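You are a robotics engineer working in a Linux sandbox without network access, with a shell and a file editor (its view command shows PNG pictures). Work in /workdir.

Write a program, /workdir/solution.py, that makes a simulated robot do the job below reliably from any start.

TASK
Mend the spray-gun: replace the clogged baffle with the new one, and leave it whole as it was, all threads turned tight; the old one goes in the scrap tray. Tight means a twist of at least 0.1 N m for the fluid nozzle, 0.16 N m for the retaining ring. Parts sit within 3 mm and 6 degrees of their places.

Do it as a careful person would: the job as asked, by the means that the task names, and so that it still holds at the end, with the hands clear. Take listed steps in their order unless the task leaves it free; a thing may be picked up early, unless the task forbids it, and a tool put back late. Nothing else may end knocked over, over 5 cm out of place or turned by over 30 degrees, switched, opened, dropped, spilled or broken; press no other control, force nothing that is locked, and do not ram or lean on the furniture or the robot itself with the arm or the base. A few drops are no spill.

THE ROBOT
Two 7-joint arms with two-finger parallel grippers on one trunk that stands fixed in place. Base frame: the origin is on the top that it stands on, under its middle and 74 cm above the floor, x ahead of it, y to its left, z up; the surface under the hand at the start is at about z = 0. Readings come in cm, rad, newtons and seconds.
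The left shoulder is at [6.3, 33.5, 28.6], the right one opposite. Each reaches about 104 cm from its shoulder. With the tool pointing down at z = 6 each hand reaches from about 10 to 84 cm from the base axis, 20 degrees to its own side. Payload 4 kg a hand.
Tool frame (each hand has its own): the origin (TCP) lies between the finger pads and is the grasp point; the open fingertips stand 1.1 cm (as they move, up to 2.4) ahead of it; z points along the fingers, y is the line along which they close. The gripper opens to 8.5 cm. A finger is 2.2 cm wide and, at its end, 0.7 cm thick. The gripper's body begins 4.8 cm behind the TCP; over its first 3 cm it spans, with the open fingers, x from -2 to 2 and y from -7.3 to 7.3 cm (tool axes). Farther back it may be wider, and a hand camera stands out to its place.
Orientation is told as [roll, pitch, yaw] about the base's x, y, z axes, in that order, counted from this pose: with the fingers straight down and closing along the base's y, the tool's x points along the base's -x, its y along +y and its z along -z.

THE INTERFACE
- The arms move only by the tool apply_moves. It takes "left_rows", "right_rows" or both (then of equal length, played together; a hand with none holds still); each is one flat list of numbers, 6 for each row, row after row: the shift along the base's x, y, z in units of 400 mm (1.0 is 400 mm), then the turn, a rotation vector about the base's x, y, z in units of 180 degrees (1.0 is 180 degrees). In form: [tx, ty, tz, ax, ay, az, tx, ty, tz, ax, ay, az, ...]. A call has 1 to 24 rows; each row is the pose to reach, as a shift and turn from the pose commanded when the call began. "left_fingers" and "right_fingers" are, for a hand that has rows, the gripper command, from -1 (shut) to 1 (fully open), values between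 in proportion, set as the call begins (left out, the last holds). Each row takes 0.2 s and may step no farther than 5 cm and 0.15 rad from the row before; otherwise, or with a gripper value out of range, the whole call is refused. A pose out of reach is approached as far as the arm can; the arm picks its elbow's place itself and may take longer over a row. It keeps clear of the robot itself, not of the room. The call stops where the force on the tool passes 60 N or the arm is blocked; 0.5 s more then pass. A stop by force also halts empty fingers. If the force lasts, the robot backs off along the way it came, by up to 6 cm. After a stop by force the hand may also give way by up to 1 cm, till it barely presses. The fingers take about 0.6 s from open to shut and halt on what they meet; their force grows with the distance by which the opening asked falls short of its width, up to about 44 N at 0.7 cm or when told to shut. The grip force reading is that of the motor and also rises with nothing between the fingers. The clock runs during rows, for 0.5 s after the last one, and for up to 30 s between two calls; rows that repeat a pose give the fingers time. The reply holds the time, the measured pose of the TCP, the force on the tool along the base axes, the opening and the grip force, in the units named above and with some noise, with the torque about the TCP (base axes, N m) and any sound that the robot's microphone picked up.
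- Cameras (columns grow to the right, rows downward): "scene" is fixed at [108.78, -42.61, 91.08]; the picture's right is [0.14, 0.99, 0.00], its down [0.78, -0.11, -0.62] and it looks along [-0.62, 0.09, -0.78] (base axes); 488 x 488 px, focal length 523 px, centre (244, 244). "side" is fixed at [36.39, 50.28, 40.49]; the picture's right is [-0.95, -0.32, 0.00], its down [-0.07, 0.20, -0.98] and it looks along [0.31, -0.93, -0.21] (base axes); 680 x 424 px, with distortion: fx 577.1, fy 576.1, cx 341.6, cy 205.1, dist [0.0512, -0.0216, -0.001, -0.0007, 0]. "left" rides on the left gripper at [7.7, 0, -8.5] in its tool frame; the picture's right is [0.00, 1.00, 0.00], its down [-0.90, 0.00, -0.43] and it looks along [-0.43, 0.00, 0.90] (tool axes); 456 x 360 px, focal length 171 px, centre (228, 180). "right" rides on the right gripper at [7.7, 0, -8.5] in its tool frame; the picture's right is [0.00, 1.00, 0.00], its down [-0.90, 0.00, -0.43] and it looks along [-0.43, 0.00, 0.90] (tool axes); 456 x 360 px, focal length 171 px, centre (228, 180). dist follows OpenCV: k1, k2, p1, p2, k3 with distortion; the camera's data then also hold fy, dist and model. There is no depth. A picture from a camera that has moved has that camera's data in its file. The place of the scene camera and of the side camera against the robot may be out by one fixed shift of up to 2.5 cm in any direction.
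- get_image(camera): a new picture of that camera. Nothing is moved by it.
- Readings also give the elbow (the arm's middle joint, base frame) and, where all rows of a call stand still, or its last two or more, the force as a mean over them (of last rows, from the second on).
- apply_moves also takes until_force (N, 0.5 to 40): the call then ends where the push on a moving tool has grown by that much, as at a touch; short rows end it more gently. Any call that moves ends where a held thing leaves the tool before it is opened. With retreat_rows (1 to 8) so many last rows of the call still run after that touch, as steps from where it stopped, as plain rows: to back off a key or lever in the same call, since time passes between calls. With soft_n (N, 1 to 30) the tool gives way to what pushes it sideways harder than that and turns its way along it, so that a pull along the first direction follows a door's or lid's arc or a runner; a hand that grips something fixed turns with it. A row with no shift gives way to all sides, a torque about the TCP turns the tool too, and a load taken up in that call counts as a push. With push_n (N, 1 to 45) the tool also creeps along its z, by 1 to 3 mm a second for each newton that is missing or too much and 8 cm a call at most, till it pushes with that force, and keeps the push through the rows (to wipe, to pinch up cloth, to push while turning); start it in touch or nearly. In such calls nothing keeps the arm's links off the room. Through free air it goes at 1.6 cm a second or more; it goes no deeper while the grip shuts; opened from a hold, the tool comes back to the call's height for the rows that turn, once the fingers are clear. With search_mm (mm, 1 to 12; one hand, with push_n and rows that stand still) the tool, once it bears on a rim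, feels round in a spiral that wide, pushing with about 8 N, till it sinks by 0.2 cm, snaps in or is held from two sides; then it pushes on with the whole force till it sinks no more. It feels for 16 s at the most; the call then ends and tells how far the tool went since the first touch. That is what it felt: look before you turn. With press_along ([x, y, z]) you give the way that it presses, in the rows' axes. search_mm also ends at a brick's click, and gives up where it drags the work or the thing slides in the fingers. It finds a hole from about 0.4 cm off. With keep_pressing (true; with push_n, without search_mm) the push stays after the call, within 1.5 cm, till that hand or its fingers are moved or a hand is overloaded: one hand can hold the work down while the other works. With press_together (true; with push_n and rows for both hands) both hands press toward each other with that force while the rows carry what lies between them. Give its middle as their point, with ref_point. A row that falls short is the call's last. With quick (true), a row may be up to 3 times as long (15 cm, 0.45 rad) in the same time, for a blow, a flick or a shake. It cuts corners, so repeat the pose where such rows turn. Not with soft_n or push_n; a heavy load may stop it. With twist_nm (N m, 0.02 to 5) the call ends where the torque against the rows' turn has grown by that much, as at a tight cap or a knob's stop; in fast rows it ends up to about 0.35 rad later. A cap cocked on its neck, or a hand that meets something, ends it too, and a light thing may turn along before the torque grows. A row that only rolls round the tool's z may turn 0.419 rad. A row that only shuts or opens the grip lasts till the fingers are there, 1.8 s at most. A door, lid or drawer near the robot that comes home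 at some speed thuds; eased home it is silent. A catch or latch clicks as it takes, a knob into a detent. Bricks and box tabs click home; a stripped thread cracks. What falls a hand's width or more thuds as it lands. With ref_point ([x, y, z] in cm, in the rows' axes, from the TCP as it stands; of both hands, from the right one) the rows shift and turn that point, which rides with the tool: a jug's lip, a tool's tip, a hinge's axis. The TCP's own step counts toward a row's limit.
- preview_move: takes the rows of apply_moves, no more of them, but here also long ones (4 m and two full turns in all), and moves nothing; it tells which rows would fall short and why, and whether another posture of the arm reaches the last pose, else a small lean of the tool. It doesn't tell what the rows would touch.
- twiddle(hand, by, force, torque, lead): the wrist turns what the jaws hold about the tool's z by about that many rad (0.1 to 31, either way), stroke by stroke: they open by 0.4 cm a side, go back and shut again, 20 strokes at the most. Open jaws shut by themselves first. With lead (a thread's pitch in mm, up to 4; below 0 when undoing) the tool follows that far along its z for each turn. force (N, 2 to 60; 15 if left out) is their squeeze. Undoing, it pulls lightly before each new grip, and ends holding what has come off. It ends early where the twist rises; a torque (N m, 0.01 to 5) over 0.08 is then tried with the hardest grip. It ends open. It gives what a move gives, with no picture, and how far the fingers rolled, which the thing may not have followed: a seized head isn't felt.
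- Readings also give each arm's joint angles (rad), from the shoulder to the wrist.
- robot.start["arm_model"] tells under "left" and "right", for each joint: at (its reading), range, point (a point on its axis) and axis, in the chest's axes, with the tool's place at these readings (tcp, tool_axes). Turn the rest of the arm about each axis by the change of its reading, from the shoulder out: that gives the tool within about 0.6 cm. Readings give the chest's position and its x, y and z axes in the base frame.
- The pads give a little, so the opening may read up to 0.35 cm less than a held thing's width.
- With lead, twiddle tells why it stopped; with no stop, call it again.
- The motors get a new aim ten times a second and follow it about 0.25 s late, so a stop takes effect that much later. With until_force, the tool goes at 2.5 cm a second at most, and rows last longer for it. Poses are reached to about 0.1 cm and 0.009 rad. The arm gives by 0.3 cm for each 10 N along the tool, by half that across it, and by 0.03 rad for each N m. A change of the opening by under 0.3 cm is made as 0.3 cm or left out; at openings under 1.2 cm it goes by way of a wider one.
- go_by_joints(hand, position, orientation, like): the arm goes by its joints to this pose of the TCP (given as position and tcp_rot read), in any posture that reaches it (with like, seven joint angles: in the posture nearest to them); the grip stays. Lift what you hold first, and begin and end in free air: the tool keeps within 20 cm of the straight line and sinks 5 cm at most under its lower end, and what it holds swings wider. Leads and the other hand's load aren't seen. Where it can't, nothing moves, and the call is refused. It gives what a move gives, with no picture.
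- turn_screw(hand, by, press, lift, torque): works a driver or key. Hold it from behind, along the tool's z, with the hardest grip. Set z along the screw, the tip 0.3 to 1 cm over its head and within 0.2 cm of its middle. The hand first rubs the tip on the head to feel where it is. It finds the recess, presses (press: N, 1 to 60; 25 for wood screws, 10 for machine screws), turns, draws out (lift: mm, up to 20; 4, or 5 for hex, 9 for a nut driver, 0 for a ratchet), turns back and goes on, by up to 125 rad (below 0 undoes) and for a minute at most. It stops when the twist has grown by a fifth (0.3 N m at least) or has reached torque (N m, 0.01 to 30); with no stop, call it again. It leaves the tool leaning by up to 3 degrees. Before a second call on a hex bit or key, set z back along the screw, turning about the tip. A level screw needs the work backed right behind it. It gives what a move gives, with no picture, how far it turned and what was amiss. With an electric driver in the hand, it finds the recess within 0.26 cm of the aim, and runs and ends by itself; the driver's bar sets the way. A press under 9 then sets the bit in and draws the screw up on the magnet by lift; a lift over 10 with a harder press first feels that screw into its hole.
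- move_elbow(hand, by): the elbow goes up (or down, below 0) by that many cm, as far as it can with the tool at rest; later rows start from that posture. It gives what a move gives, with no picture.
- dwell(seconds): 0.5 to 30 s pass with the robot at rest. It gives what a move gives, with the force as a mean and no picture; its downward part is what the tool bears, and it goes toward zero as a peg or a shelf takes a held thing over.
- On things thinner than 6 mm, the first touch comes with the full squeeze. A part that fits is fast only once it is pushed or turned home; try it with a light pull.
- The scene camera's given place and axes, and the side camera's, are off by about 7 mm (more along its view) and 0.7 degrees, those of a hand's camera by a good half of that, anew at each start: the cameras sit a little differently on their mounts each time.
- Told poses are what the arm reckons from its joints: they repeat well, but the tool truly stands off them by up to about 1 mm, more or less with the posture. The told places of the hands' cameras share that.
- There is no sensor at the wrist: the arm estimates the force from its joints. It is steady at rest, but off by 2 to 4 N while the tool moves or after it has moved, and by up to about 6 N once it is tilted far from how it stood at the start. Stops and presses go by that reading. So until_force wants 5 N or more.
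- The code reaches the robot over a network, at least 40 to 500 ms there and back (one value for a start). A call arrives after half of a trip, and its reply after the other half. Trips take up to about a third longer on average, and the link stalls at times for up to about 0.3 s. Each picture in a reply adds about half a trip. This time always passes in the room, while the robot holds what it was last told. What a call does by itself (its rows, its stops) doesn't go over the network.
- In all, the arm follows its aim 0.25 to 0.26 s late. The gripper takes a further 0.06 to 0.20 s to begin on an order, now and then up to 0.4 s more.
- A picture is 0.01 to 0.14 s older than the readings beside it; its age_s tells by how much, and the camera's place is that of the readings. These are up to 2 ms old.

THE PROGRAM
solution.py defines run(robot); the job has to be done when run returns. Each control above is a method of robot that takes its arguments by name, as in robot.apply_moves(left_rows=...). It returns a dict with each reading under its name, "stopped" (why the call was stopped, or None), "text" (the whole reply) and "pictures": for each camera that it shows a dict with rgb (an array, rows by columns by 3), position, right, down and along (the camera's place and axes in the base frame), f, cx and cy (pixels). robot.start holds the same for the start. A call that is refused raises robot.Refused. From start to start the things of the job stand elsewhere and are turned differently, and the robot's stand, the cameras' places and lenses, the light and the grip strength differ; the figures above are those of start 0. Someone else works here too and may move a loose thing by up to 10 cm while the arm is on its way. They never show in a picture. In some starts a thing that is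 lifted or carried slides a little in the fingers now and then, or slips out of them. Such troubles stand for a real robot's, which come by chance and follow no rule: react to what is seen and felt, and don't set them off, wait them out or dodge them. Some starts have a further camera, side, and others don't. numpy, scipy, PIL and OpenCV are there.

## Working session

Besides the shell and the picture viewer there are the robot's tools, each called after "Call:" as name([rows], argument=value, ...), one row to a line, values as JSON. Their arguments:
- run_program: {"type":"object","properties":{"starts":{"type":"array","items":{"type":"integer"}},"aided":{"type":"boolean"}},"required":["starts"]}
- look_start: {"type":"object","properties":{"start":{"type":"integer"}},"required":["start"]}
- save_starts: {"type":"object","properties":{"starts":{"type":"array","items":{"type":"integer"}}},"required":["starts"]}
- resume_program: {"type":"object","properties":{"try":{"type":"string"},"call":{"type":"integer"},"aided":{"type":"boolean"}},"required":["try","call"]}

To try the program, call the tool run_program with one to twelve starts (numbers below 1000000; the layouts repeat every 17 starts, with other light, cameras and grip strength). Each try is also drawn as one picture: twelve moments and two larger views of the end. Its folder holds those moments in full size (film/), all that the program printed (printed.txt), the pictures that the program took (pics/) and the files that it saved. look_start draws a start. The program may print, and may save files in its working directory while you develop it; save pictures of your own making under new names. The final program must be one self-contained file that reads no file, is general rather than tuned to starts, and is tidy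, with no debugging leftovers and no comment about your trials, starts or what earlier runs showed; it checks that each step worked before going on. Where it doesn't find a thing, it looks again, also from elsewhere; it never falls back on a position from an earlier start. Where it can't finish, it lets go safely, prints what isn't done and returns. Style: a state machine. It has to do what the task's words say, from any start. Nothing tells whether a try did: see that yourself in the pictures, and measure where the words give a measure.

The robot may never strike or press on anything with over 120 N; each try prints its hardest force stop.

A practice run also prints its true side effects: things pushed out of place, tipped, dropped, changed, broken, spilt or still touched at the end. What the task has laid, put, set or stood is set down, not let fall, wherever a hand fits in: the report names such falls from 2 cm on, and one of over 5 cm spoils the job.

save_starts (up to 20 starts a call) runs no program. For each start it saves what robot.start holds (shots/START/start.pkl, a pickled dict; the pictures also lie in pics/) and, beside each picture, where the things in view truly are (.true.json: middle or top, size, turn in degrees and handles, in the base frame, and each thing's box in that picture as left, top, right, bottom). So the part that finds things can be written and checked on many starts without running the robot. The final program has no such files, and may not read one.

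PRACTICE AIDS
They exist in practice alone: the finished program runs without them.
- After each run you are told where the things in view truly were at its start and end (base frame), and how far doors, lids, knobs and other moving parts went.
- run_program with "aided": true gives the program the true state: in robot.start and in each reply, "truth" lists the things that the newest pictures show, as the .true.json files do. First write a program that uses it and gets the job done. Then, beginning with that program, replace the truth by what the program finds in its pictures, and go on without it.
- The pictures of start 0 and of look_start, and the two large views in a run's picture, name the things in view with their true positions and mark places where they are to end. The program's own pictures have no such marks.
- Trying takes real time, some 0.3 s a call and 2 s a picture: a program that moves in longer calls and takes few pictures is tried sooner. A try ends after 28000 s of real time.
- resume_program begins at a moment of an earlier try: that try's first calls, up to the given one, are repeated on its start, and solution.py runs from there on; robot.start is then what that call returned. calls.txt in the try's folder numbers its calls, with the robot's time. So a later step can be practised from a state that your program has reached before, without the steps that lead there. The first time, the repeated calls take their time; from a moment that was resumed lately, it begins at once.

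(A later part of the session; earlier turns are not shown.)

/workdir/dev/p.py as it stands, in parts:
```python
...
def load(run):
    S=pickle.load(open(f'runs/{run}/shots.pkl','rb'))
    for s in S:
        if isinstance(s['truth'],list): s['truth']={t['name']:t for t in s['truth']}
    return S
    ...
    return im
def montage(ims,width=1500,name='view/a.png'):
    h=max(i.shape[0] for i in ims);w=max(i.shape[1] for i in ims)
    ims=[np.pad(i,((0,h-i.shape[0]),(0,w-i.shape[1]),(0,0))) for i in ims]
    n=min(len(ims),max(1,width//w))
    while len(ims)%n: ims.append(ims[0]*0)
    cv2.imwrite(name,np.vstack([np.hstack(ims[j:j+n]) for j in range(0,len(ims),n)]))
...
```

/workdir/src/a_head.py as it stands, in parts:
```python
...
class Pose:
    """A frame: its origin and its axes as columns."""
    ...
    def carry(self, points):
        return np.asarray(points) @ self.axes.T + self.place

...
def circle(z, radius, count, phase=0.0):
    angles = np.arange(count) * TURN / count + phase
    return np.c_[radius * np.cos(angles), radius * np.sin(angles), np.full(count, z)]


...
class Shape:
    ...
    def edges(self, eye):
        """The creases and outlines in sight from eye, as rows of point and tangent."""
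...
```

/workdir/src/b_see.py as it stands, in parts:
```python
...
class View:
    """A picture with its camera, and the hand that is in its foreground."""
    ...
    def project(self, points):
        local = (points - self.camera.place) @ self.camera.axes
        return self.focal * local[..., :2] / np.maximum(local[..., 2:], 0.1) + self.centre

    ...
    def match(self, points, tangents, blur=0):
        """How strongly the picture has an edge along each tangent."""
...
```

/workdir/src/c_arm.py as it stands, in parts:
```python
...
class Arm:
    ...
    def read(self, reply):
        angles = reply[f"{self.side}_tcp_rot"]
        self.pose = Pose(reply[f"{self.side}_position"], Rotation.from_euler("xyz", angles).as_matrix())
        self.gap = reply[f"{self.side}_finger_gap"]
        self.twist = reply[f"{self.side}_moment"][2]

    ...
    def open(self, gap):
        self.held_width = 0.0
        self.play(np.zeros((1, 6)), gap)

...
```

Call:
run_program(starts=[0,1,2,3,4,5,6,7,9,11,12,14], aided=true)

```text
start 0: the program ran to its end; ended at 641 s after 328 calls; force stops 0; side effects: none; picture: runs/010_start0/film.png
truly, at the start (base frame, cm): new baffle middle [66.9, -32.8, 1.7], turned -32.0 degrees; air cap middle [54.1, -37.1, 16.8], turned 135.0 degrees; retaining ring middle [54.1, -37.1, 14.7], turned 135.0 degrees; gun scrap top [70.3, -51.6, 1.6], turned 164.0 degrees
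truly, at the end (base frame, cm): new baffle middle [54.2, -36.9, 14.7], turned -65.0 degrees; air cap middle [54.3, -37.0, 16.8], turned 136.0 degrees; retaining ring middle [54.3, -37.0, 14.7], turned 100.0 degrees; clogged baffle middle [70.5, -51.5, 2.1], turned 166.0 degrees; gun scrap top [70.3, -51.6, 1.6], turned 164.0 degrees; clamped spray gun middle [51.3, -34.1, 7.7], turned 135.0 degrees; spray gun work board middle [55.6, -33.5, 1.3], turned 135.0 degrees; scrap tray middle [70.3, -51.6, 2.5], turned 164.0 degrees; leaflet middle [41.7, -63.9, 13.3], turned 135.0 degrees
Done: the new baffle is in, both threads are tight and the old baffle is in the tray.
fin0 sur1 | gri uns21 lif par36 | gri lif par51 | gri uns66 lif res89 | gri lif scr105 | gri sea119 gri lif mou130 gri lif mou144 gri lif mou156 gri lif mou168 gri lif mou180 | gri lif mou194 tig201 | gri lif mou257 | gri lif mou272 tig279 | ins316 ins323 real 975
{'new baffl': ([54.2, -36.9, 14.7], -65.0, 0), 'fluid noz': ([54.3, -37.0, 15.4], 110.0, 0), 'clogged b': ([70.5, -51.5, 2.1], 166.0, 0)}

start 1: the program ran to its end; ended at 528 s after 288 calls; force stops 0; side effects: none; picture: runs/010_start1/film.png
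truly, at the start (base frame, cm): new baffle middle [71.4, -38.4, 1.7], turned 161.0 degrees; air cap middle [54.1, -37.1, 16.8], turned 135.0 degrees; retaining ring middle [54.1, -37.1, 14.7], turned 135.0 degrees; gun scrap top [63.8, -50.5, 1.6], turned 133.0 degrees; leaflet middle [33.8, -51.0, 13.3], turned 134.0 degrees; clamped spray gun middle [51.2, -34.2, 7.7], turned 135.0 degrees; scrap tray middle [63.8, -50.5, 2.5], turned 133.0 degrees; spray gun work board middle [55.5, -33.6, 1.3], turned 135.0 degrees
truly, at the end (base frame, cm): new baffle middle [54.1, -37.0, 14.7], turned 157.0 degrees; air cap middle [54.1, -37.0, 16.8], turned 134.0 degrees; retaining ring middle [54.1, -37.1, 14.7], turned 98.0 degrees; clogged baffle middle [63.7, -50.7, 2.1], turned 134.0 degrees; gun scrap top [63.8, -50.5, 1.6], turned 133.0 degrees; clamped spray gun middle [51.2, -34.2, 7.7], turned 135.0 degrees; spray gun work board middle [55.5, -33.6, 1.3], turned 135.0 degrees; leaflet middle [33.8, -51.0, 13.3], turned 134.0 degrees; scrap tray middle [63.8, -50.5, 2.5], turned 133.0 degrees
Done: the new baffle is in, both threads are tight and the old baffle is in the tray.
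fin0 sur1 | gri uns21 lif par36 | gri lif par51 | gri uns67 lif res90 | gri lif scr106 | gri sea120 gri lif mou131 gri lif mou145 | gri lif mou159 tig167 | gri lif mou222 | gri lif mou237 tig245 | ins282 real 829
{'new baffl': ([54.1, -37.0, 14.7], 157.0, 0), 'fluid noz': ([54.1, -37.1, 15.4], 113.0, 0), 'clogged b': ([63.7, -50.7, 2.1], 134.0, 0)}

start 2: the program ran to its end; ended at 91 s after 34 calls; force stops 0; side effects: none; picture: runs/010_start2/film.png
truly, at the start (base frame, cm): new baffle middle [66.1, -33.9, 1.7], turned 16.0 degrees; air cap middle [54.1, -37.1, 16.8], turned 135.0 degrees; retaining ring middle [54.1, -37.1, 14.7], turned 135.0 degrees; gun scrap top [67.9, -57.2, 1.6], turned 135.0 degrees; leaflet middle [39.3, -61.3, 13.3], turned 140.0 degrees; clamped spray gun middle [51.2, -34.2, 7.7], turned 135.0 degrees
truly, at the end (base frame, cm): new baffle middle [66.1, -33.9, 1.7], turned 16.0 degrees; air cap middle [54.1, -37.1, 16.8], turned 135.0 degrees; retaining ring middle [54.1, -37.1, 14.7], turned 135.0 degrees; gun scrap top [67.9, -57.2, 1.6], turned 135.0 degrees; spray gun work board middle [55.5, -33.6, 1.3], turned 135.0 degrees; clamped spray gun middle [51.2, -34.2, 7.7], turned 135.0 degrees; scrap tray middle [67.9, -57.2, 2.5], turned 135.0 degrees
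Not done: the step FIND_GUN keeps failing.
fin0 sur1 fin4 sur5 fin8 sur9 fin12 sur13 fin16 sur17 fin20 sur21 fin24 sur25 fin28 sur29 real 221
{'new baffl': ([66.1, -33.9, 1.7], 16.0, 0)}

start 3: the program ran to its end; ended at 85 s after 34 calls; force stops 0; side effects: none; picture: runs/010_start3/film.png
truly, at the start (base frame, cm): new baffle middle [72.6, -37.0, 1.7], turned -102.0 degrees; air cap middle [54.1, -37.1, 16.8], turned 135.0 degrees; retaining ring middle [54.1, -37.1, 14.7], turned 135.0 degrees; gun scrap top [72.4, -53.1, 1.6], turned 67.0 degrees; leaflet middle [32.8, -53.9, 13.3], turned 136.0 degrees
truly, at the end (base frame, cm): new baffle middle [72.6, -37.0, 1.7], turned -102.0 degrees; air cap middle [54.1, -37.1, 16.8], turned 135.0 degrees; retaining ring middle [54.1, -37.1, 14.7], turned 135.0 degrees; gun scrap top [72.4, -53.1, 1.6], turned 67.0 degrees; clamped spray gun middle [51.2, -34.2, 7.7], turned 135.0 degrees; spray gun work board middle [55.5, -33.6, 1.3], turned 135.0 degrees; leaflet middle [32.8, -53.9, 13.3], turned 136.0 degrees; scrap tray middle [72.4, -53.1, 2.5], turned 67.0 degrees
Not done: the step FIND_GUN keeps failing.
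fin0 sur1 fin4 sur5 fin8 sur9 fin12 sur13 fin16 sur17 fin20 sur21 fin24 sur25 fin28 sur29 real 217
{'new baffl': ([72.6, -37.0, 1.7], -102.0, 0)}

start 4: the program ran to its end; ended at 89 s after 34 calls; force stops 0; side effects: none; picture: runs/010_start4/film.png
truly, at the start (base frame, cm): new baffle middle [64.4, -45.4, 1.7], turned -156.0 degrees; air cap middle [54.1, -37.1, 16.8], turned 135.0 degrees; retaining ring middle [54.1, -37.1, 14.7], turned 135.0 degrees; gun scrap top [74.1, -51.0, 1.6], turned -143.0 degrees; leaflet middle [36.7, -55.7, 13.3], turned 132.0 degrees; clamped spray gun middle [51.2, -34.2, 7.7], turned 135.0 degrees
truly, at the end (base frame, cm): new baffle middle [64.4, -45.4, 1.7], turned -156.0 degrees; air cap middle [54.1, -37.1, 16.8], turned 135.0 degrees; retaining ring middle [54.1, -37.1, 14.7], turned 135.0 degrees; gun scrap top [74.1, -51.0, 1.6], turned -143.0 degrees; spray gun work board middle [55.5, -33.6, 1.3], turned 135.0 degrees; clamped spray gun middle [51.2, -34.2, 7.7], turned 135.0 degrees; scrap tray middle [74.1, -51.0, 2.5], turned -143.0 degrees
Not done: the step FIND_GUN keeps failing.
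fin0 sur1 fin4 sur5 fin8 sur9 fin12 sur13 fin16 sur17 fin20 sur21 fin24 sur25 fin28 sur29 real 216
{'new baffl': ([64.4, -45.4, 1.7], -156.0, 0)}

start 5: the program ran to its end; ended at 91 s after 34 calls; force stops 0; side effects: none; picture: runs/010_start5/film.png
truly, at the start (base frame, cm): new baffle middle [76.7, -46.5, 1.7], turned -14.0 degrees; air cap middle [57.6, -40.6, 16.8], turned 135.0 degrees; retaining ring middle [57.6, -40.6, 14.7], turned 135.0 degrees; gun scrap top [67.2, -52.4, 1.6], turned 58.0 degrees; leaflet middle [41.0, -66.8, 13.3], turned 144.0 degrees; clamped spray gun middle [54.7, -37.7, 7.7], turned 135.0 degrees
truly, at the end (base frame, cm): new baffle middle [76.7, -46.5, 1.7], turned -14.0 degrees; air cap middle [57.6, -40.6, 16.8], turned 135.0 degrees; retaining ring middle [57.6, -40.6, 14.7], turned 135.0 degrees; gun scrap top [67.2, -52.4, 1.6], turned 58.0 degrees; clamped spray gun middle [54.7, -37.7, 7.7], turned 135.0 degrees; spray gun work board middle [59.1, -37.1, 1.3], turned 135.0 degrees; scrap tray middle [67.2, -52.4, 2.5], turned 58.0 degrees
Not done: the step FIND_GUN keeps failing.
fin0 sur1 fin4 sur5 fin8 sur9 fin12 sur13 fin16 sur17 fin20 sur21 fin24 sur25 fin28 sur29 real 222
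{'new baffl': ([76.7, -46.5, 1.7], -14.0, 0)}

start 6: the program ran to its end; ended at 408 s after 228 calls; force stops 0; side effects: none; picture: runs/010_start6/film.png
truly, at the start (base frame, cm): new baffle middle [64.9, -44.5, 1.7], turned 109.0 degrees; air cap middle [54.1, -37.1, 16.8], turned 135.0 degrees; retaining ring middle [54.1, -37.1, 14.7], turned 135.0 degrees; gun scrap top [75.0, -51.1, 1.6], turned -57.0 degrees; leaflet middle [34.6, -54.1, 13.3], turned 130.0 degrees; clamped spray gun middle [51.2, -34.2, 7.7], turned 135.0 degrees; spray gun work board middle [55.5, -33.6, 1.3], turned 135.0 degrees
truly, at the end (base frame, cm): new baffle middle [54.5, -36.8, 14.7], turned -167.0 degrees; air cap middle [75.6, -42.4, 2.6], turned 116.0 degrees; fluid nozzle middle [54.5, -36.8, 15.4], turned 101.0 degrees; retaining ring middle [44.9, -18.6, 2.5], turned 149.0 degrees; clogged baffle middle [75.4, -51.0, 2.1], turned 122.0 degrees; gun scrap top [75.1, -51.1, 1.6], turned -57.0 degrees; clamped spray gun middle [51.5, -34.0, 7.7], turned 137.0 degrees; spray gun work board middle [55.5, -33.5, 1.3], turned 135.0 degrees; scrap tray middle [75.1, -51.1, 2.5], turned -57.0 degrees; leaflet middle [34.6, -54.1, 13.3], turned 130.0 degrees
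Not done: the air cap is not to be seen.
fin0 sur1 fin4 sur5 | gri uns26 lif par47 | gri lif par63 | gri uns80 lif res103 | gri lif scr120 | gri lif mou138 | gri lif mou154 tig162 | gri lif mou221 sea222 real 671
{'new baffl': ([54.5, -36.8, 14.7], -167.0, 0), 'fluid noz': ([54.5, -36.8, 15.4], 101.0, 0), 'clogged b': ([75.4, -51.0, 2.1], 122.0, 0)}

start 7: the program ran to its end; ended at 442 s after 214 calls; force stops 0; side effects: none; picture: runs/010_start7/film.png
truly, at the start (base frame, cm): new baffle middle [72.8, -37.6, 1.7], turned 1.0 degrees; air cap middle [54.1, -37.1, 16.8], turned 135.0 degrees; retaining ring middle [54.1, -37.1, 14.7], turned 135.0 degrees; gun scrap top [66.1, -48.9, 1.6], turned -142.0 degrees; leaflet middle [41.0, -63.2, 13.3], turned 140.0 degrees; clamped spray gun middle [51.2, -34.2, 7.7], turned 135.0 degrees
truly, at the end (base frame, cm): new baffle middle [54.1, -37.0, 14.7], turned 2.0 degrees; air cap middle [30.7, -15.9, 2.6], turned -61.0 degrees; fluid nozzle middle [54.1, -37.1, 15.4], turned 101.0 degrees; retaining ring middle [44.7, -18.4, 2.5], turned 97.0 degrees; clogged baffle middle [66.1, -49.2, 2.1], turned 63.0 degrees; gun scrap top [66.1, -48.9, 1.6], turned -142.0 degrees; clamped spray gun middle [51.1, -34.1, 7.7], turned 135.0 degrees; spray gun work board middle [55.5, -33.5, 1.3], turned 135.0 degrees
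Not done: the air cap is not to be seen.
fin0 sur1 | gri uns21 lif par36 | gri lif par51 | gri uns67 lif res90 | gri lif scr107 | gri lif mou125 | gri lif mou141 tig148 | gri lif mou207 sea208 real 677
{'new baffl': ([54.1, -37.0, 14.7], 2.0, 0), 'fluid noz': ([54.1, -37.1, 15.4], 101.0, 0), 'clogged b': ([66.1, -49.2, 2.1], 63.0, 0)}

start 9: the program ran to its end; ended at 460 s after 255 calls; force stops 0; side effects: none; picture: runs/010_start9/film.png
truly, at the start (base frame, cm): new baffle middle [59.5, -50.4, 1.7], turned 98.0 degrees; air cap middle [54.1, -37.1, 16.8], turned 135.0 degrees; retaining ring middle [54.1, -37.1, 14.7], turned 135.0 degrees; gun scrap top [67.9, -57.3, 1.6], turned 135.0 degrees; leaflet middle [38.0, -61.0, 13.3], turned 141.0 degrees; clamped spray gun middle [51.2, -34.2, 7.7], turned 135.0 degrees
truly, at the end (base frame, cm): new baffle middle [54.0, -37.1, 14.7], turned 102.0 degrees; air cap middle [54.1, -37.1, 16.8], turned 132.0 degrees; fluid nozzle middle [54.1, -37.1, 15.4], turned 118.0 degrees; retaining ring middle [44.8, -18.7, 2.5], turned 147.0 degrees; clogged baffle middle [68.0, -57.2, 2.1], turned 135.0 degrees; gun scrap top [67.9, -57.3, 1.6], turned 135.0 degrees; clamped spray gun middle [51.2, -34.2, 7.7], turned 135.0 degrees; spray gun work board middle [55.5, -33.6, 1.3], turned 135.0 degrees; leaflet middle [38.0, -61.0, 13.3], turned 141.0 degrees; scrap tray middle [67.9, -57.3, 2.5], turned 135.0 degrees
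Not done: the air cap is not to be seen.
fin0 sur1 | gri uns21 lif par36 | gri lif par51 | gri uns66 lif res89 | gri lif scr105 | gri lif mou123 gri lif mou137 gri lif mou150 | gri lif mou164 tig172 | gri lif mou226 gri lif sea249 real 733
{'new baffl': ([54.0, -37.1, 14.7], 102.0, 0), 'fluid noz': ([54.1, -37.1, 15.4], 118.0, 0), 'clogged b': ([68.0, -57.2, 2.1], 135.0, 0)}

start 11: the program ran to its end; ended at 561 s after 276 calls; force stops 0; side effects: none; picture: runs/010_start11/film.png
truly, at the start (base frame, cm): new baffle middle [74.0, -42.3, 1.7], turned -40.0 degrees; air cap middle [54.1, -37.1, 16.8], turned 135.0 degrees; retaining ring middle [54.1, -37.1, 14.7], turned 135.0 degrees; gun scrap top [67.9, -57.2, 1.6], turned 135.0 degrees; leaflet middle [35.8, -60.2, 13.3], turned 145.0 degrees; clamped spray gun middle [51.2, -34.2, 7.7], turned 135.0 degrees
truly, at the end (base frame, cm): new baffle middle [54.1, -37.1, 14.7], turned -41.0 degrees; air cap middle [54.0, -37.1, 16.8], turned 131.0 degrees; retaining ring middle [54.1, -37.1, 14.7], turned 92.0 degrees; clogged baffle middle [68.1, -57.4, 2.1], turned 135.0 degrees; gun scrap top [67.9, -57.2, 1.6], turned 135.0 degrees; clamped spray gun middle [51.2, -34.2, 7.7], turned 135.0 degrees; spray gun work board middle [55.5, -33.5, 1.3], turned 135.0 degrees; leaflet middle [35.8, -60.2, 13.3], turned 145.0 degrees; scrap tray middle [67.9, -57.2, 2.5], turned 135.0 degrees
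Done: the new baffle is in, both threads are tight and the old baffle is in the tray.
fin0 sur1 | gri uns21 lif par36 | gri lif par51 | gri uns65 lif res88 | gri lif scr104 | gri lif mou123 | gri lif mou139 tig148 | gri lif mou209 | gri lif mou224 tig232 | ins270 real 870
{'new baffl': ([54.1, -37.1, 14.7], -41.0, 0), 'fluid noz': ([54.1, -37.1, 15.4], 95.0, 0), 'clogged b': ([68.1, -57.4, 2.1], 135.0, 0)}

start 12: the program ran to its end; ended at 514 s after 278 calls; force stops 0; side effects: none; picture: runs/010_start12/film.png
truly, at the start (base frame, cm): new baffle middle [70.5, -34.3, 1.7], turned 120.0 degrees; air cap middle [54.1, -37.1, 16.8], turned 135.0 degrees; retaining ring middle [54.1, -37.1, 14.7], turned 135.0 degrees; gun scrap top [62.0, -50.3, 1.6], turned 150.0 degrees; leaflet middle [34.7, -60.7, 13.3], turned 127.0 degrees
truly, at the end (base frame, cm): new baffle middle [54.1, -37.2, 14.7], turned 132.0 degrees; air cap middle [54.2, -37.2, 16.8], turned 136.0 degrees; retaining ring middle [54.1, -37.2, 14.7], turned 139.0 degrees; clogged baffle middle [62.2, -50.1, 2.1], turned 150.0 degrees; gun scrap top [62.1, -50.3, 1.6], turned 150.0 degrees; clamped spray gun middle [51.2, -34.2, 7.7], turned 135.0 degrees; spray gun work board middle [55.5, -33.6, 1.3], turned 135.0 degrees; scrap tray middle [62.1, -50.3, 2.5], turned 150.0 degrees; leaflet middle [34.7, -60.7, 13.3], turned 127.0 degrees
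Done: the new baffle is in, both threads are tight and the old baffle is in the tray.
fin0 sur1 | gri uns21 lif par36 | gri lif par51 | gri uns67 lif res90 | gri lif scr106 | gri lif mou124 | gri lif mou140 tig147 | gri lif mou207 | gri lif mou224 tig232 | ins272 real 834
{'new baffl': ([54.1, -37.2, 14.7], 132.0, 0), 'fluid noz': ([54.1, -37.2, 15.4], 101.0, 0), 'clogged b': ([62.2, -50.1, 2.1], 150.0, 0)}

start 14: the program ran to its end; ended at 139 s after 61 calls; force stops 0; side effects: none; picture: runs/010_start14/film.png
truly, at the start (base frame, cm): new baffle middle [78.2, -51.2, 1.7], turned 108.0 degrees; air cap middle [57.6, -40.6, 16.8], turned 135.0 degrees; fluid nozzle middle [57.6, -40.6, 15.4], turned 135.0 degrees; retaining ring middle [57.6, -40.6, 14.7], turned 135.0 degrees; gun scrap top [67.3, -54.7, 1.6], turned -130.0 degrees; leaflet middle [37.2, -58.7, 13.3], turned 131.0 degrees; clamped spray gun middle [54.7, -37.7, 7.7], turned 135.0 degrees
truly, at the end (base frame, cm): new baffle middle [78.2, -51.2, 1.7], turned 108.0 degrees; air cap middle [57.6, -40.7, 16.8], turned 136.0 degrees; fluid nozzle middle [57.7, -40.6, 15.4], turned 135.0 degrees; retaining ring middle [48.4, -22.3, 2.5], turned 98.0 degrees; clogged baffle middle [57.7, -40.6, 14.7], turned 135.0 degrees; gun scrap top [67.3, -54.7, 1.6], turned -130.0 degrees; clamped spray gun middle [54.7, -37.7, 7.7], turned 135.0 degrees; spray gun work board middle [59.1, -37.1, 1.3], turned 135.0 degrees; scrap tray middle [67.3, -54.7, 2.5], turned -130.0 degrees; leaflet middle [37.2, -58.7, 13.3], turned 131.0 degrees
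Not done: the air cap is not to be seen.
fin0 sur1 fin4 sur5 | gri uns24 lif par39 | gri lif sea55 real 295
{'new baffl': ([78.2, -51.2, 1.7], 108.0, 0), 'fluid noz': ([57.7, -40.6, 15.4], 135.0, 0), 'clogged b': ([57.7, -40.6, 14.7], 135.0, 0)}
```

```bash
cd /workdir && cat > dev/l.py <<'E'
import sys,re
run,a,b=sys.argv[1],int(sys.argv[2]),int(sys.argv[3]); n=0
for l in open(f'runs/{run}/log.txt'):
    m=re.match(r'(\d+) ',l)
    if m: n=int(m.group(1))
    if a<=n<=b:
        l=re.sub(r' q7=\S+','',l.rstrip()).replace(', ',' ').replace('(right hand): the force on the tool changed by as much as was asked','TOUCH').replace('stopped in row','stop')
        l=re.sub(r'  +',' ',l)
        print(l[:230])
E
python dev/l.py 010_start6 218 226; echo; python dev/l.py 010_start7 204 212; echo; python dev/l.py 010_start9 232 252; echo; python dev/l.py 010_start14 52 58
```

```text
218 pic 36 right
 SIGHT air cap True score 1.77 [ 68.93 -34.23 2.81] yaw 135.9 tilt 0 tint [-0.28 0.11 0.01 0.61 0.3 ] true [69.0 -34.2 2.9] yaw 136.0 tilt 0
219 [grip/take/move] t=399.5 d=[ 0.08 -0.02 -0.01] 1 p=[68.85 -34.25 4.31] e=[ 0.2 0.3 -133.9] F=[2.1 -2.0 -0.9] Mz=0.04 gap=4.24
220 [grip/take/close] t=400.5 d=[0. 0. 0.] 0 p=[68.85 -34.25 4.31] e=[ 0.2 0.3 -133.9] F=[2.2 -1.6 -0.6] Mz=0.03 gap=2.69
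== LIFT air cap
221 [lift] t=402.2 d=[0. 0. 2.01] 0 p=[68.88 -34.3 6.31] e=[ 0.2 0.3 -133.9] F=[1.3 -1.5 0.3] Mz=0.02 gap=2.69
 H air cap [-0.08 0.08 -1.41] tilt 0 yaw -91 135.0 at [69.0 -34.3] [3.2 6.5]
== MOUNT air cap
222 [mount/travel/move] t=403.8 d=[ 0. 0. 17.19] 0 p=[68.88 -34.21 19.96] e=[ 0.2 0.4 -133.9] F=[1.1 -1.4 -0.8] Mz=0.07 gap=0.0 stop 5 (right hand): the held thing left the tool; the commanded pose is now the
 H air cap [ -0.39 7.37 -17.39] tilt 98 yaw 45 -89.0 at [74.6 -39.0] [0.2 5.1]
== SEARCH air cap
223 [search/open] t=405.0 d=[0. 0. 0.] 0 p=[68.87 -34.22 19.95] e=[ 0.2 0.4 -133.9] F=[1.2 -1.5 -0.5] Mz=0.09 gap=4.24
 MOVED air cap [74.6 -39.0 2.6] -89.0 -> [75.6 -42.4 2.6] 116.0 tilt 98
224 [search/move] t=406.1 d=[0. 0. 6.54] -0 p=[68.87 -34.27 26.53] e=[ 0.3 0.4 -133.9] F=[2.5 -1.4 -0.4] Mz=0.05 gap=4.24
225 [search/open] t=407.5 d=[0. 0. 0.] 0 p=[68.88 -34.26 26.53] e=[ 0.2 0.4 -133.9] F=[2.5 -0.9 0.3] Mz=0.04 gap=8.51
226 pic 37 right

204 [grip] t=430.9 d=[ 0.05 0.16 -4.51] 0 p=[33.63 -19.79 4.29] e=[ 0.1 0.1 -134.1] F=[0.3 0.3 1.8] Mz=0.23 gap=4.24
205 pic 35 right
 SIGHT air cap True score 1.66 [ 33.57 -19.87 2.81] yaw 135.9 tilt 0 tint [-0.08 0.16 -0. 0.62 0.48] true [33.4 -19.7 2.9] yaw 137.0 tilt 0
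206 [grip/take/close] t=432.8 d=[0. 0. 0.] 0 p=[33.62 -19.79 4.3] e=[ 0.1 0.1 -134.1] F=[0.2 0.7 2.3] Mz=0.23 gap=2.67
== LIFT air cap
207 [lift] t=434.9 d=[0. 0. 2.] -0 p=[33.57 -19.81 6.36] e=[ 0.1 0.2 -134.1] F=[2.1 0.9 0.5] Mz=-0.06 gap=2.67
 H air cap [ 0.04 -0.2 -1.46] tilt 0 yaw -89 137.0 at [33.4 -19.7] [3.2 6.5]
== MOUNT air cap
208 [mount/travel/move] t=436.6 d=[ 0. 0. 17.18] -0 p=[33.6 -19.84 19.18] e=[ 0. 0.3 -134.1] F=[1.8 -0.1 0.7] Mz=0.03 gap=0.0 stop 5 (right hand): the held thing left the tool; the commanded pose is now the
 H air cap [ -0.86 -4.82 -16.59] tilt 97 yaw 45 -89.0 at [30.8 -15.8] [0.7 4.5]
== SEARCH air cap
209 [search/open] t=438.0 d=[0. 0. 0.] 0 p=[33.62 -19.83 19.18] e=[ -0.1 0.2 -134.1] F=[1.6 -0.1 0.7] Mz=0.03 gap=4.2
 MOVED air cap [30.8 -15.8 2.6] -89.0 -> [30.7 -15.9 2.6] -61.0 tilt 98
210 [search/move] t=439.3 d=[0. 0. 7.32] 0 p=[33.54 -19.8 26.49] e=[ -0.1 0.3 -134. ] F=[1.4 -1.1 0.0] Mz=0.06 gap=4.2
211 [search/open] t=440.7 d=[0. 0. 0.] 0 p=[33.59 -19.85 26.5] e=[ -0.1 0.2 -134.1] F=[1.2 0.4 0.7] Mz=0.08 gap=8.53
212 pic 36 right

232 [mount/insert/move] t=432.4 d=[-0.15 -0.13 0.5 ] -0 p=[54.27 -37.03 19.89] e=[ 0.3 0.1 -138.5] F=[1.0 -2.4 1.0] Mz=0.13 gap=2.67
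 H air cap [-0.04 -0.01 -1.49] tilt 0 yaw -90 132.0 at [54.3 -37.0] [16.8 20.1]
233 [mount/insert/touch] t=434.1 d=[ 0. 0.02 -2.22] 0 p=[54.26 -36.88 19.38] e=[ 0.2 0.1 -138.4] F=[0.4 -2.7 1.8] Mz=0.09 gap=2.67 stop 5 TOUCH; the
 H air cap [-0.01 0.04 -1.48] tilt 0 yaw -90 132.0 at [54.3 -36.9] [16.3 19.6]
234 [mount/insert/move] t=435.0 d=[0.23 0.11 0.5 ] -0 p=[54.49 -36.84 19.94] e=[ -0.4 0.3 -138.5] F=[0.7 -2.5 0.8] Mz=0.11 gap=2.67
 H air cap [-0.03 -0.01 -1.44] tilt 1 yaw -89 132.0 at [54.5 -36.8] [16.8 20.2]
235 [mount/insert/touch] t=436.6 d=[ 0. 0.02 -2.22] 0 p=[54.49 -36.89 19.39] e=[ -0.4 0.2 -138.5] F=[0.0 -2.9 1.5] Mz=0.14 gap=2.67 stop 4 TOUCH; the
 H air cap [-0.06 -0.05 -1.49] tilt 1 yaw -89 132.0 at [54.5 -36.8] [16.3 19.6]
236 [mount/insert/move] t=437.5 d=[-0.01 -0.07 0.5 ] 0 p=[54.49 -36.86 19.88] e=[ 0.3 0.1 -138.4] F=[-0.2 -2.8 0.6] Mz=0.04 gap=2.67
 H air cap [-0.04 -0.05 -1.48] tilt 0 yaw -90 132.0 at [54.5 -36.8] [16.8 20.1]
237 [mount/insert/touch] t=439.1 d=[-0. -0.03 -2.21] -0 p=[54.45 -36.88 19.39] e=[ 0.2 0.1 -138.5] F=[-0.3 -3.3 1.4] Mz=-0.03 gap=2.67 stop 5 TOUCH; the
 H air cap [-0.09 -0.03 -1.49] tilt 0 yaw -90 132.0 at [54.5 -36.8] [16.3 19.6]
238 [mount/insert/move] t=440.0 d=[-0.15 0.13 0.5 ] 0 p=[54.38 -36.73 19.9] e=[ -0.2 -0.2 -138.5] F=[-0.3 -3.3 0.0] Mz=0.09 gap=2.67
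 H air cap [-0.04 -0. -1.5 ] tilt 1 yaw -90 132.0 at [54.4 -36.7] [16.7 20.1]
239 [mount/insert/touch] t=441.7 d=[-0.03 -0.01 -2.21] 0 p=[54.36 -36.75 19.39] e=[ -0.2 -0.2 -138.5] F=[-0.4 -1.6 1.1] Mz=0.17 gap=2.67 stop 5 TOUCH; the
 H air cap [-0.07 -0. -1.49] tilt 1 yaw -90 132.0 at [54.4 -36.7] [16.3 19.6]
240 [mount/insert/move] t=442.6 d=[-0.18 -0.29 0.5 ] 0 p=[54.14 -37.12 19.87] e=[ 0.2 0.1 -138.5] F=[-0.1 -1.2 0.8] Mz=0.03 gap=2.67
 H air cap [-0.06 0.02 -1.47] tilt 0 yaw -90 132.0 at [54.2 -37.1] [16.7 20.1]
241 [mount/insert/touch] t=445.0 d=[ 0.01 0.02 -2.2 ] 0 p=[54.15 -37.03 18.31] e=[ 0.2 0.1 -138.5] F=[-1.5 -2.2 2.4] Mz=0.11 gap=2.67 stop 9 TOUCH; the
 H air cap [-0.05 0.01 -1.41] tilt 0 yaw -90 132.0 at [54.2 -37.0] [15.2 18.5]
242 [mount/let_go/open] t=446.3 d=[0. 0. 0.] 0 p=[54.15 -37.02 18.3] e=[ 0.2 0.1 -138.5] F=[-1.0 -1.8 2.0] Mz=0.1 gap=4.29
243 pic 45 right
 SIGHT air cap True score 2.04 [ 54.1 -37.05 16.81] yaw 133.3 tilt 0 tint [-0.09 0.1 0.09 0.72 0.18] true [54.2 -37.0 16.8] yaw 132.0 tilt 0
== GRIP air cap
244 [grip/travel/move] t=447.8 d=[-0.05 -0.02 4.49] 2 p=[54.09 -37.08 22.8] e=[ -0.1 -0.1 -136.6] F=[-0.1 -2.9 0.8] Mz=0.17 gap=4.29
245 pic 46 right
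 SIGHT air cap True score 1.83 [ 54.12 -37.06 16.81] yaw 132.7 tilt 0 tint [-0.24 0.11 0.03 0.63 0.04] true [54.2 -37.0 16.8] yaw 132.0 tilt 0
246 [grip] t=450.9 d=[ 0.02 -0. -4.5 ] -1 p=[54.15 -37.06 18.23] e=[ -0.1 -0.2 -137.1] F=[0.8 -3.8 1.0] Mz=0.01 gap=4.29
247 pic 47 right
 SIGHT air cap True score 1.97 [ 54.12 -37.04 16.81] yaw 132.3 tilt 0 tint [-0.13 0.08 0.09 0.74 0.2 ] true [54.2 -37.0 16.8] yaw 132.0 tilt 0
248 [grip/take/close] t=452.9 d=[0. 0. 0.] 0 p=[54.16 -37.07 18.3] e=[ -0.1 -0.1 -137.1] F=[0.6 -3.9 1.2] Mz=0.02 gap=2.67
== LIFT air cap
249 [lift] t=455.1 d=[0. 0. 2.82] -0 p=[54.12 -37.09 21.1] e=[ -0.1 -0.1 -137.1] F=[-2.0 -1.3 0.7] Mz=0.07 gap=0.0 stop 8 (right hand): the held thing left the tool; the commanded pose is now the
 H air cap [ 0.01 0. -4.3 ] tilt 0 yaw -91 132.0 at [54.1 -37.1] [15.2 18.5]
== SEARCH air cap
250 [search/open] t=456.4 d=[0. 0. 0.] 0 p=[54.12 -37.09 21.08] e=[ -0.1 -0.1 -137.1] F=[-1.9 -1.5 0.6] Mz=0.07 gap=4.16
251 [search/move] t=457.5 d=[0. 0. 5.4] -0 p=[54.13 -37.06 26.53] e=[ 0. 0. -137.1] F=[0.9 -1.9 0.9] Mz=0.08 gap=4.16
252 [search/open] t=458.8 d=[0. 0. 0.] 0 p=[54.14 -37.07 26.5] e=[ 0. -0.1 -137.1] F=[0.8 -1.9 1.2] Mz=0.09 gap=8.53

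52 pic 13 right
 SIGHT air cap True score 1.87 [ 57.54 -40.68 16.82] yaw 132.8 tilt 0 tint [-0.31 0.11 0.1 0.83 0.27] true [57.6 -40.6 16.8] yaw 135.0 tilt 0
53 [grip/take/move] t=131.4 d=[-0.05 -0.05 0. ] -2 p=[57.59 -40.68 18.3] e=[ -0.1 0.1 -137.2] F=[0.9 0.2 -0.3] Mz=0.03 gap=4.25
54 [grip/take/close] t=132.6 d=[0. 0. 0.] 0 p=[57.59 -40.66 18.3] e=[ -0.1 0.1 -137.3] F=[1.3 0.3 -0.2] Mz=0.05 gap=2.69
== LIFT air cap
55 [lift] t=134.9 d=[0. 0. 2.8] 0 p=[57.58 -40.71 21.16] e=[ -0.1 0.1 -137.3] F=[0.6 -1.0 -0.6] Mz=-0.01 gap=0.0 stop 8 (right hand): the held thing left the tool; the commanded pose is now the
 H air cap [-0.02 0.01 -4.36] tilt 0 yaw -87 136.0 at [57.6 -40.7] [15.2 18.5]
== SEARCH air cap
56 [search/open] t=136.1 d=[0. 0. 0.] 0 p=[57.58 -40.71 21.13] e=[ -0.1 0.1 -137.3] F=[0.6 -0.9 -0.6] Mz=-0.01 gap=4.15
57 [search/move] t=137.0 d=[0. 0. 5.34] 0 p=[57.54 -40.67 26.56] e=[ -0.1 0.1 -137.3] F=[0.5 -0.6 1.3] Mz=-0.04 gap=4.15
58 [search/open] t=138.2 d=[0. 0. 0.] 0 p=[57.52 -40.71 26.5] e=[ -0.1 0.1 -137.2] F=[0.2 0.0 0.3] Mz=-0.12 gap=8.52
```

```bash
cd /workdir && cat > dev/v.py <<'E'
import pickle,sys,time,glob
exec(''.join(open(f'src/{f}.py').read() for f in('a_head','b_see','c_arm')))
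np.set_printoptions(suppress=True,precision=2,linewidth=200)
def load(run): return pickle.load(open(f'runs/{run}/shots.pkl','rb'))
def view(s):
    v=View(s['pic'],Pose(*s['hand']) if 'hand' in s else None,s['gap'])
    if 'camera' in s: v.camera=Pose(*s['camera'])
    v.rgb=s['pic']['rgb']; return v
def overlay(v,items,half=45,k=4,text='',c=None):
    if c is None: c=v.project(items[0][1].carry(items[0][0].middle)) if items and half<150 else v.centre
    o=c-half
    im=cv2.warpAffine(v.rgb[:,:,::-1].copy(),np.array([[k,0,-o[0]*k],[0,k,-o[1]*k]]),(int(2*half*k),int(2*half*k)),flags=cv2.INTER_CUBIC)
    for shape,pose in items:
        for q in (v.project(pose.carry(v.edges(shape,pose)[:,:3]))-o)*k:
            cv2.circle(im,(int(q[0]*16),int(q[1]*16)),8,(255,0,255),-1,cv2.LINE_AA,4)
    cv2.putText(im,text,(3,14),0,.45,(0,0,0),3);cv2.putText(im,text,(3,14),0,.45,(0,255,255),1)
    return im
def montage(ims,width=1500,name='view/a.png'):
    h=max(i.shape[0] for i in ims);w=max(i.shape[1] for i in ims)
    ims=[np.pad(i,((0,h-i.shape[0]),(0,w-i.shape[1]),(0,0))) for i in ims]
    n=min(len(ims),max(1,width//w))
    while len(ims)%n: ims.append(ims[0]*0)
    cv2.imwrite(name,np.vstack([np.hstack(ims[j:j+n]) for j in range(0,len(ims),n)]))
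if __name__=='__main__':
    half,k=float(sys.argv[1]),float(sys.argv[2]); ims=[]
    for a in sys.argv[3:]:
        run,idx=a.split(':'); S=load(run)
        for i in idx.split(','):
            s=S[int(i)]; best={}
            for f in s['fits']:
                if f[0] and (f[0] not in best or f[3]>best[f[0]][3]): best[f[0]]=f
            ims.append(overlay(view(s),[(globals()[f[0]],Pose(f[1],f[2])) for f in best.values()],half,k,f"{run[4:]}:{i} {s['tag']} "+' '.join(f'{f[3]:.2f}' for f in best.values())))
    montage(ims)
E
python dev/v.py 45 4 010_start2:0,1 010_start3:0,1 010_start4:0,1 010_start5:0,1; python dev/l.py 010_start2 0 5
```

```text
== FIND_GUN
1 [find_gun/move] t=7.5 d=[-9.92 24.03 0. ] -0 p=[35.92 23.98 36.36] e=[0. 0.1 0. ] F=[0.4 3.1 1.6] Mz=0.14 gap=8.51
== SURVEY
2 [survey/move] t=9.9 d=[18.24 12.97 -9.93] 40 p=[55.38 -37.49 32.01] e=[-0.1 0.2 40.4] F=[-1.7 0.6 -0.5] Mz=-0.03 gap=8.51
3 pic 0 right
4 [survey/move] t=12.5 d=[ 0. 0.02 -0. ] 0 p=[55.32 -37.51 31.99] e=[-0.1 0.1 40.3] F=[-1.9 0.4 -0.8] Mz=-0.03 gap=8.51
== FIND_GUN
5 [find_gun/move] t=20.6 d=[-9.92 24.03 0. ] -0 p=[26.11 48.05 36.32] e=[-0.2 0. 0. ] F=[0.3 1.7 3.9] Mz=0.1 gap=8.51
== SURVEY
```

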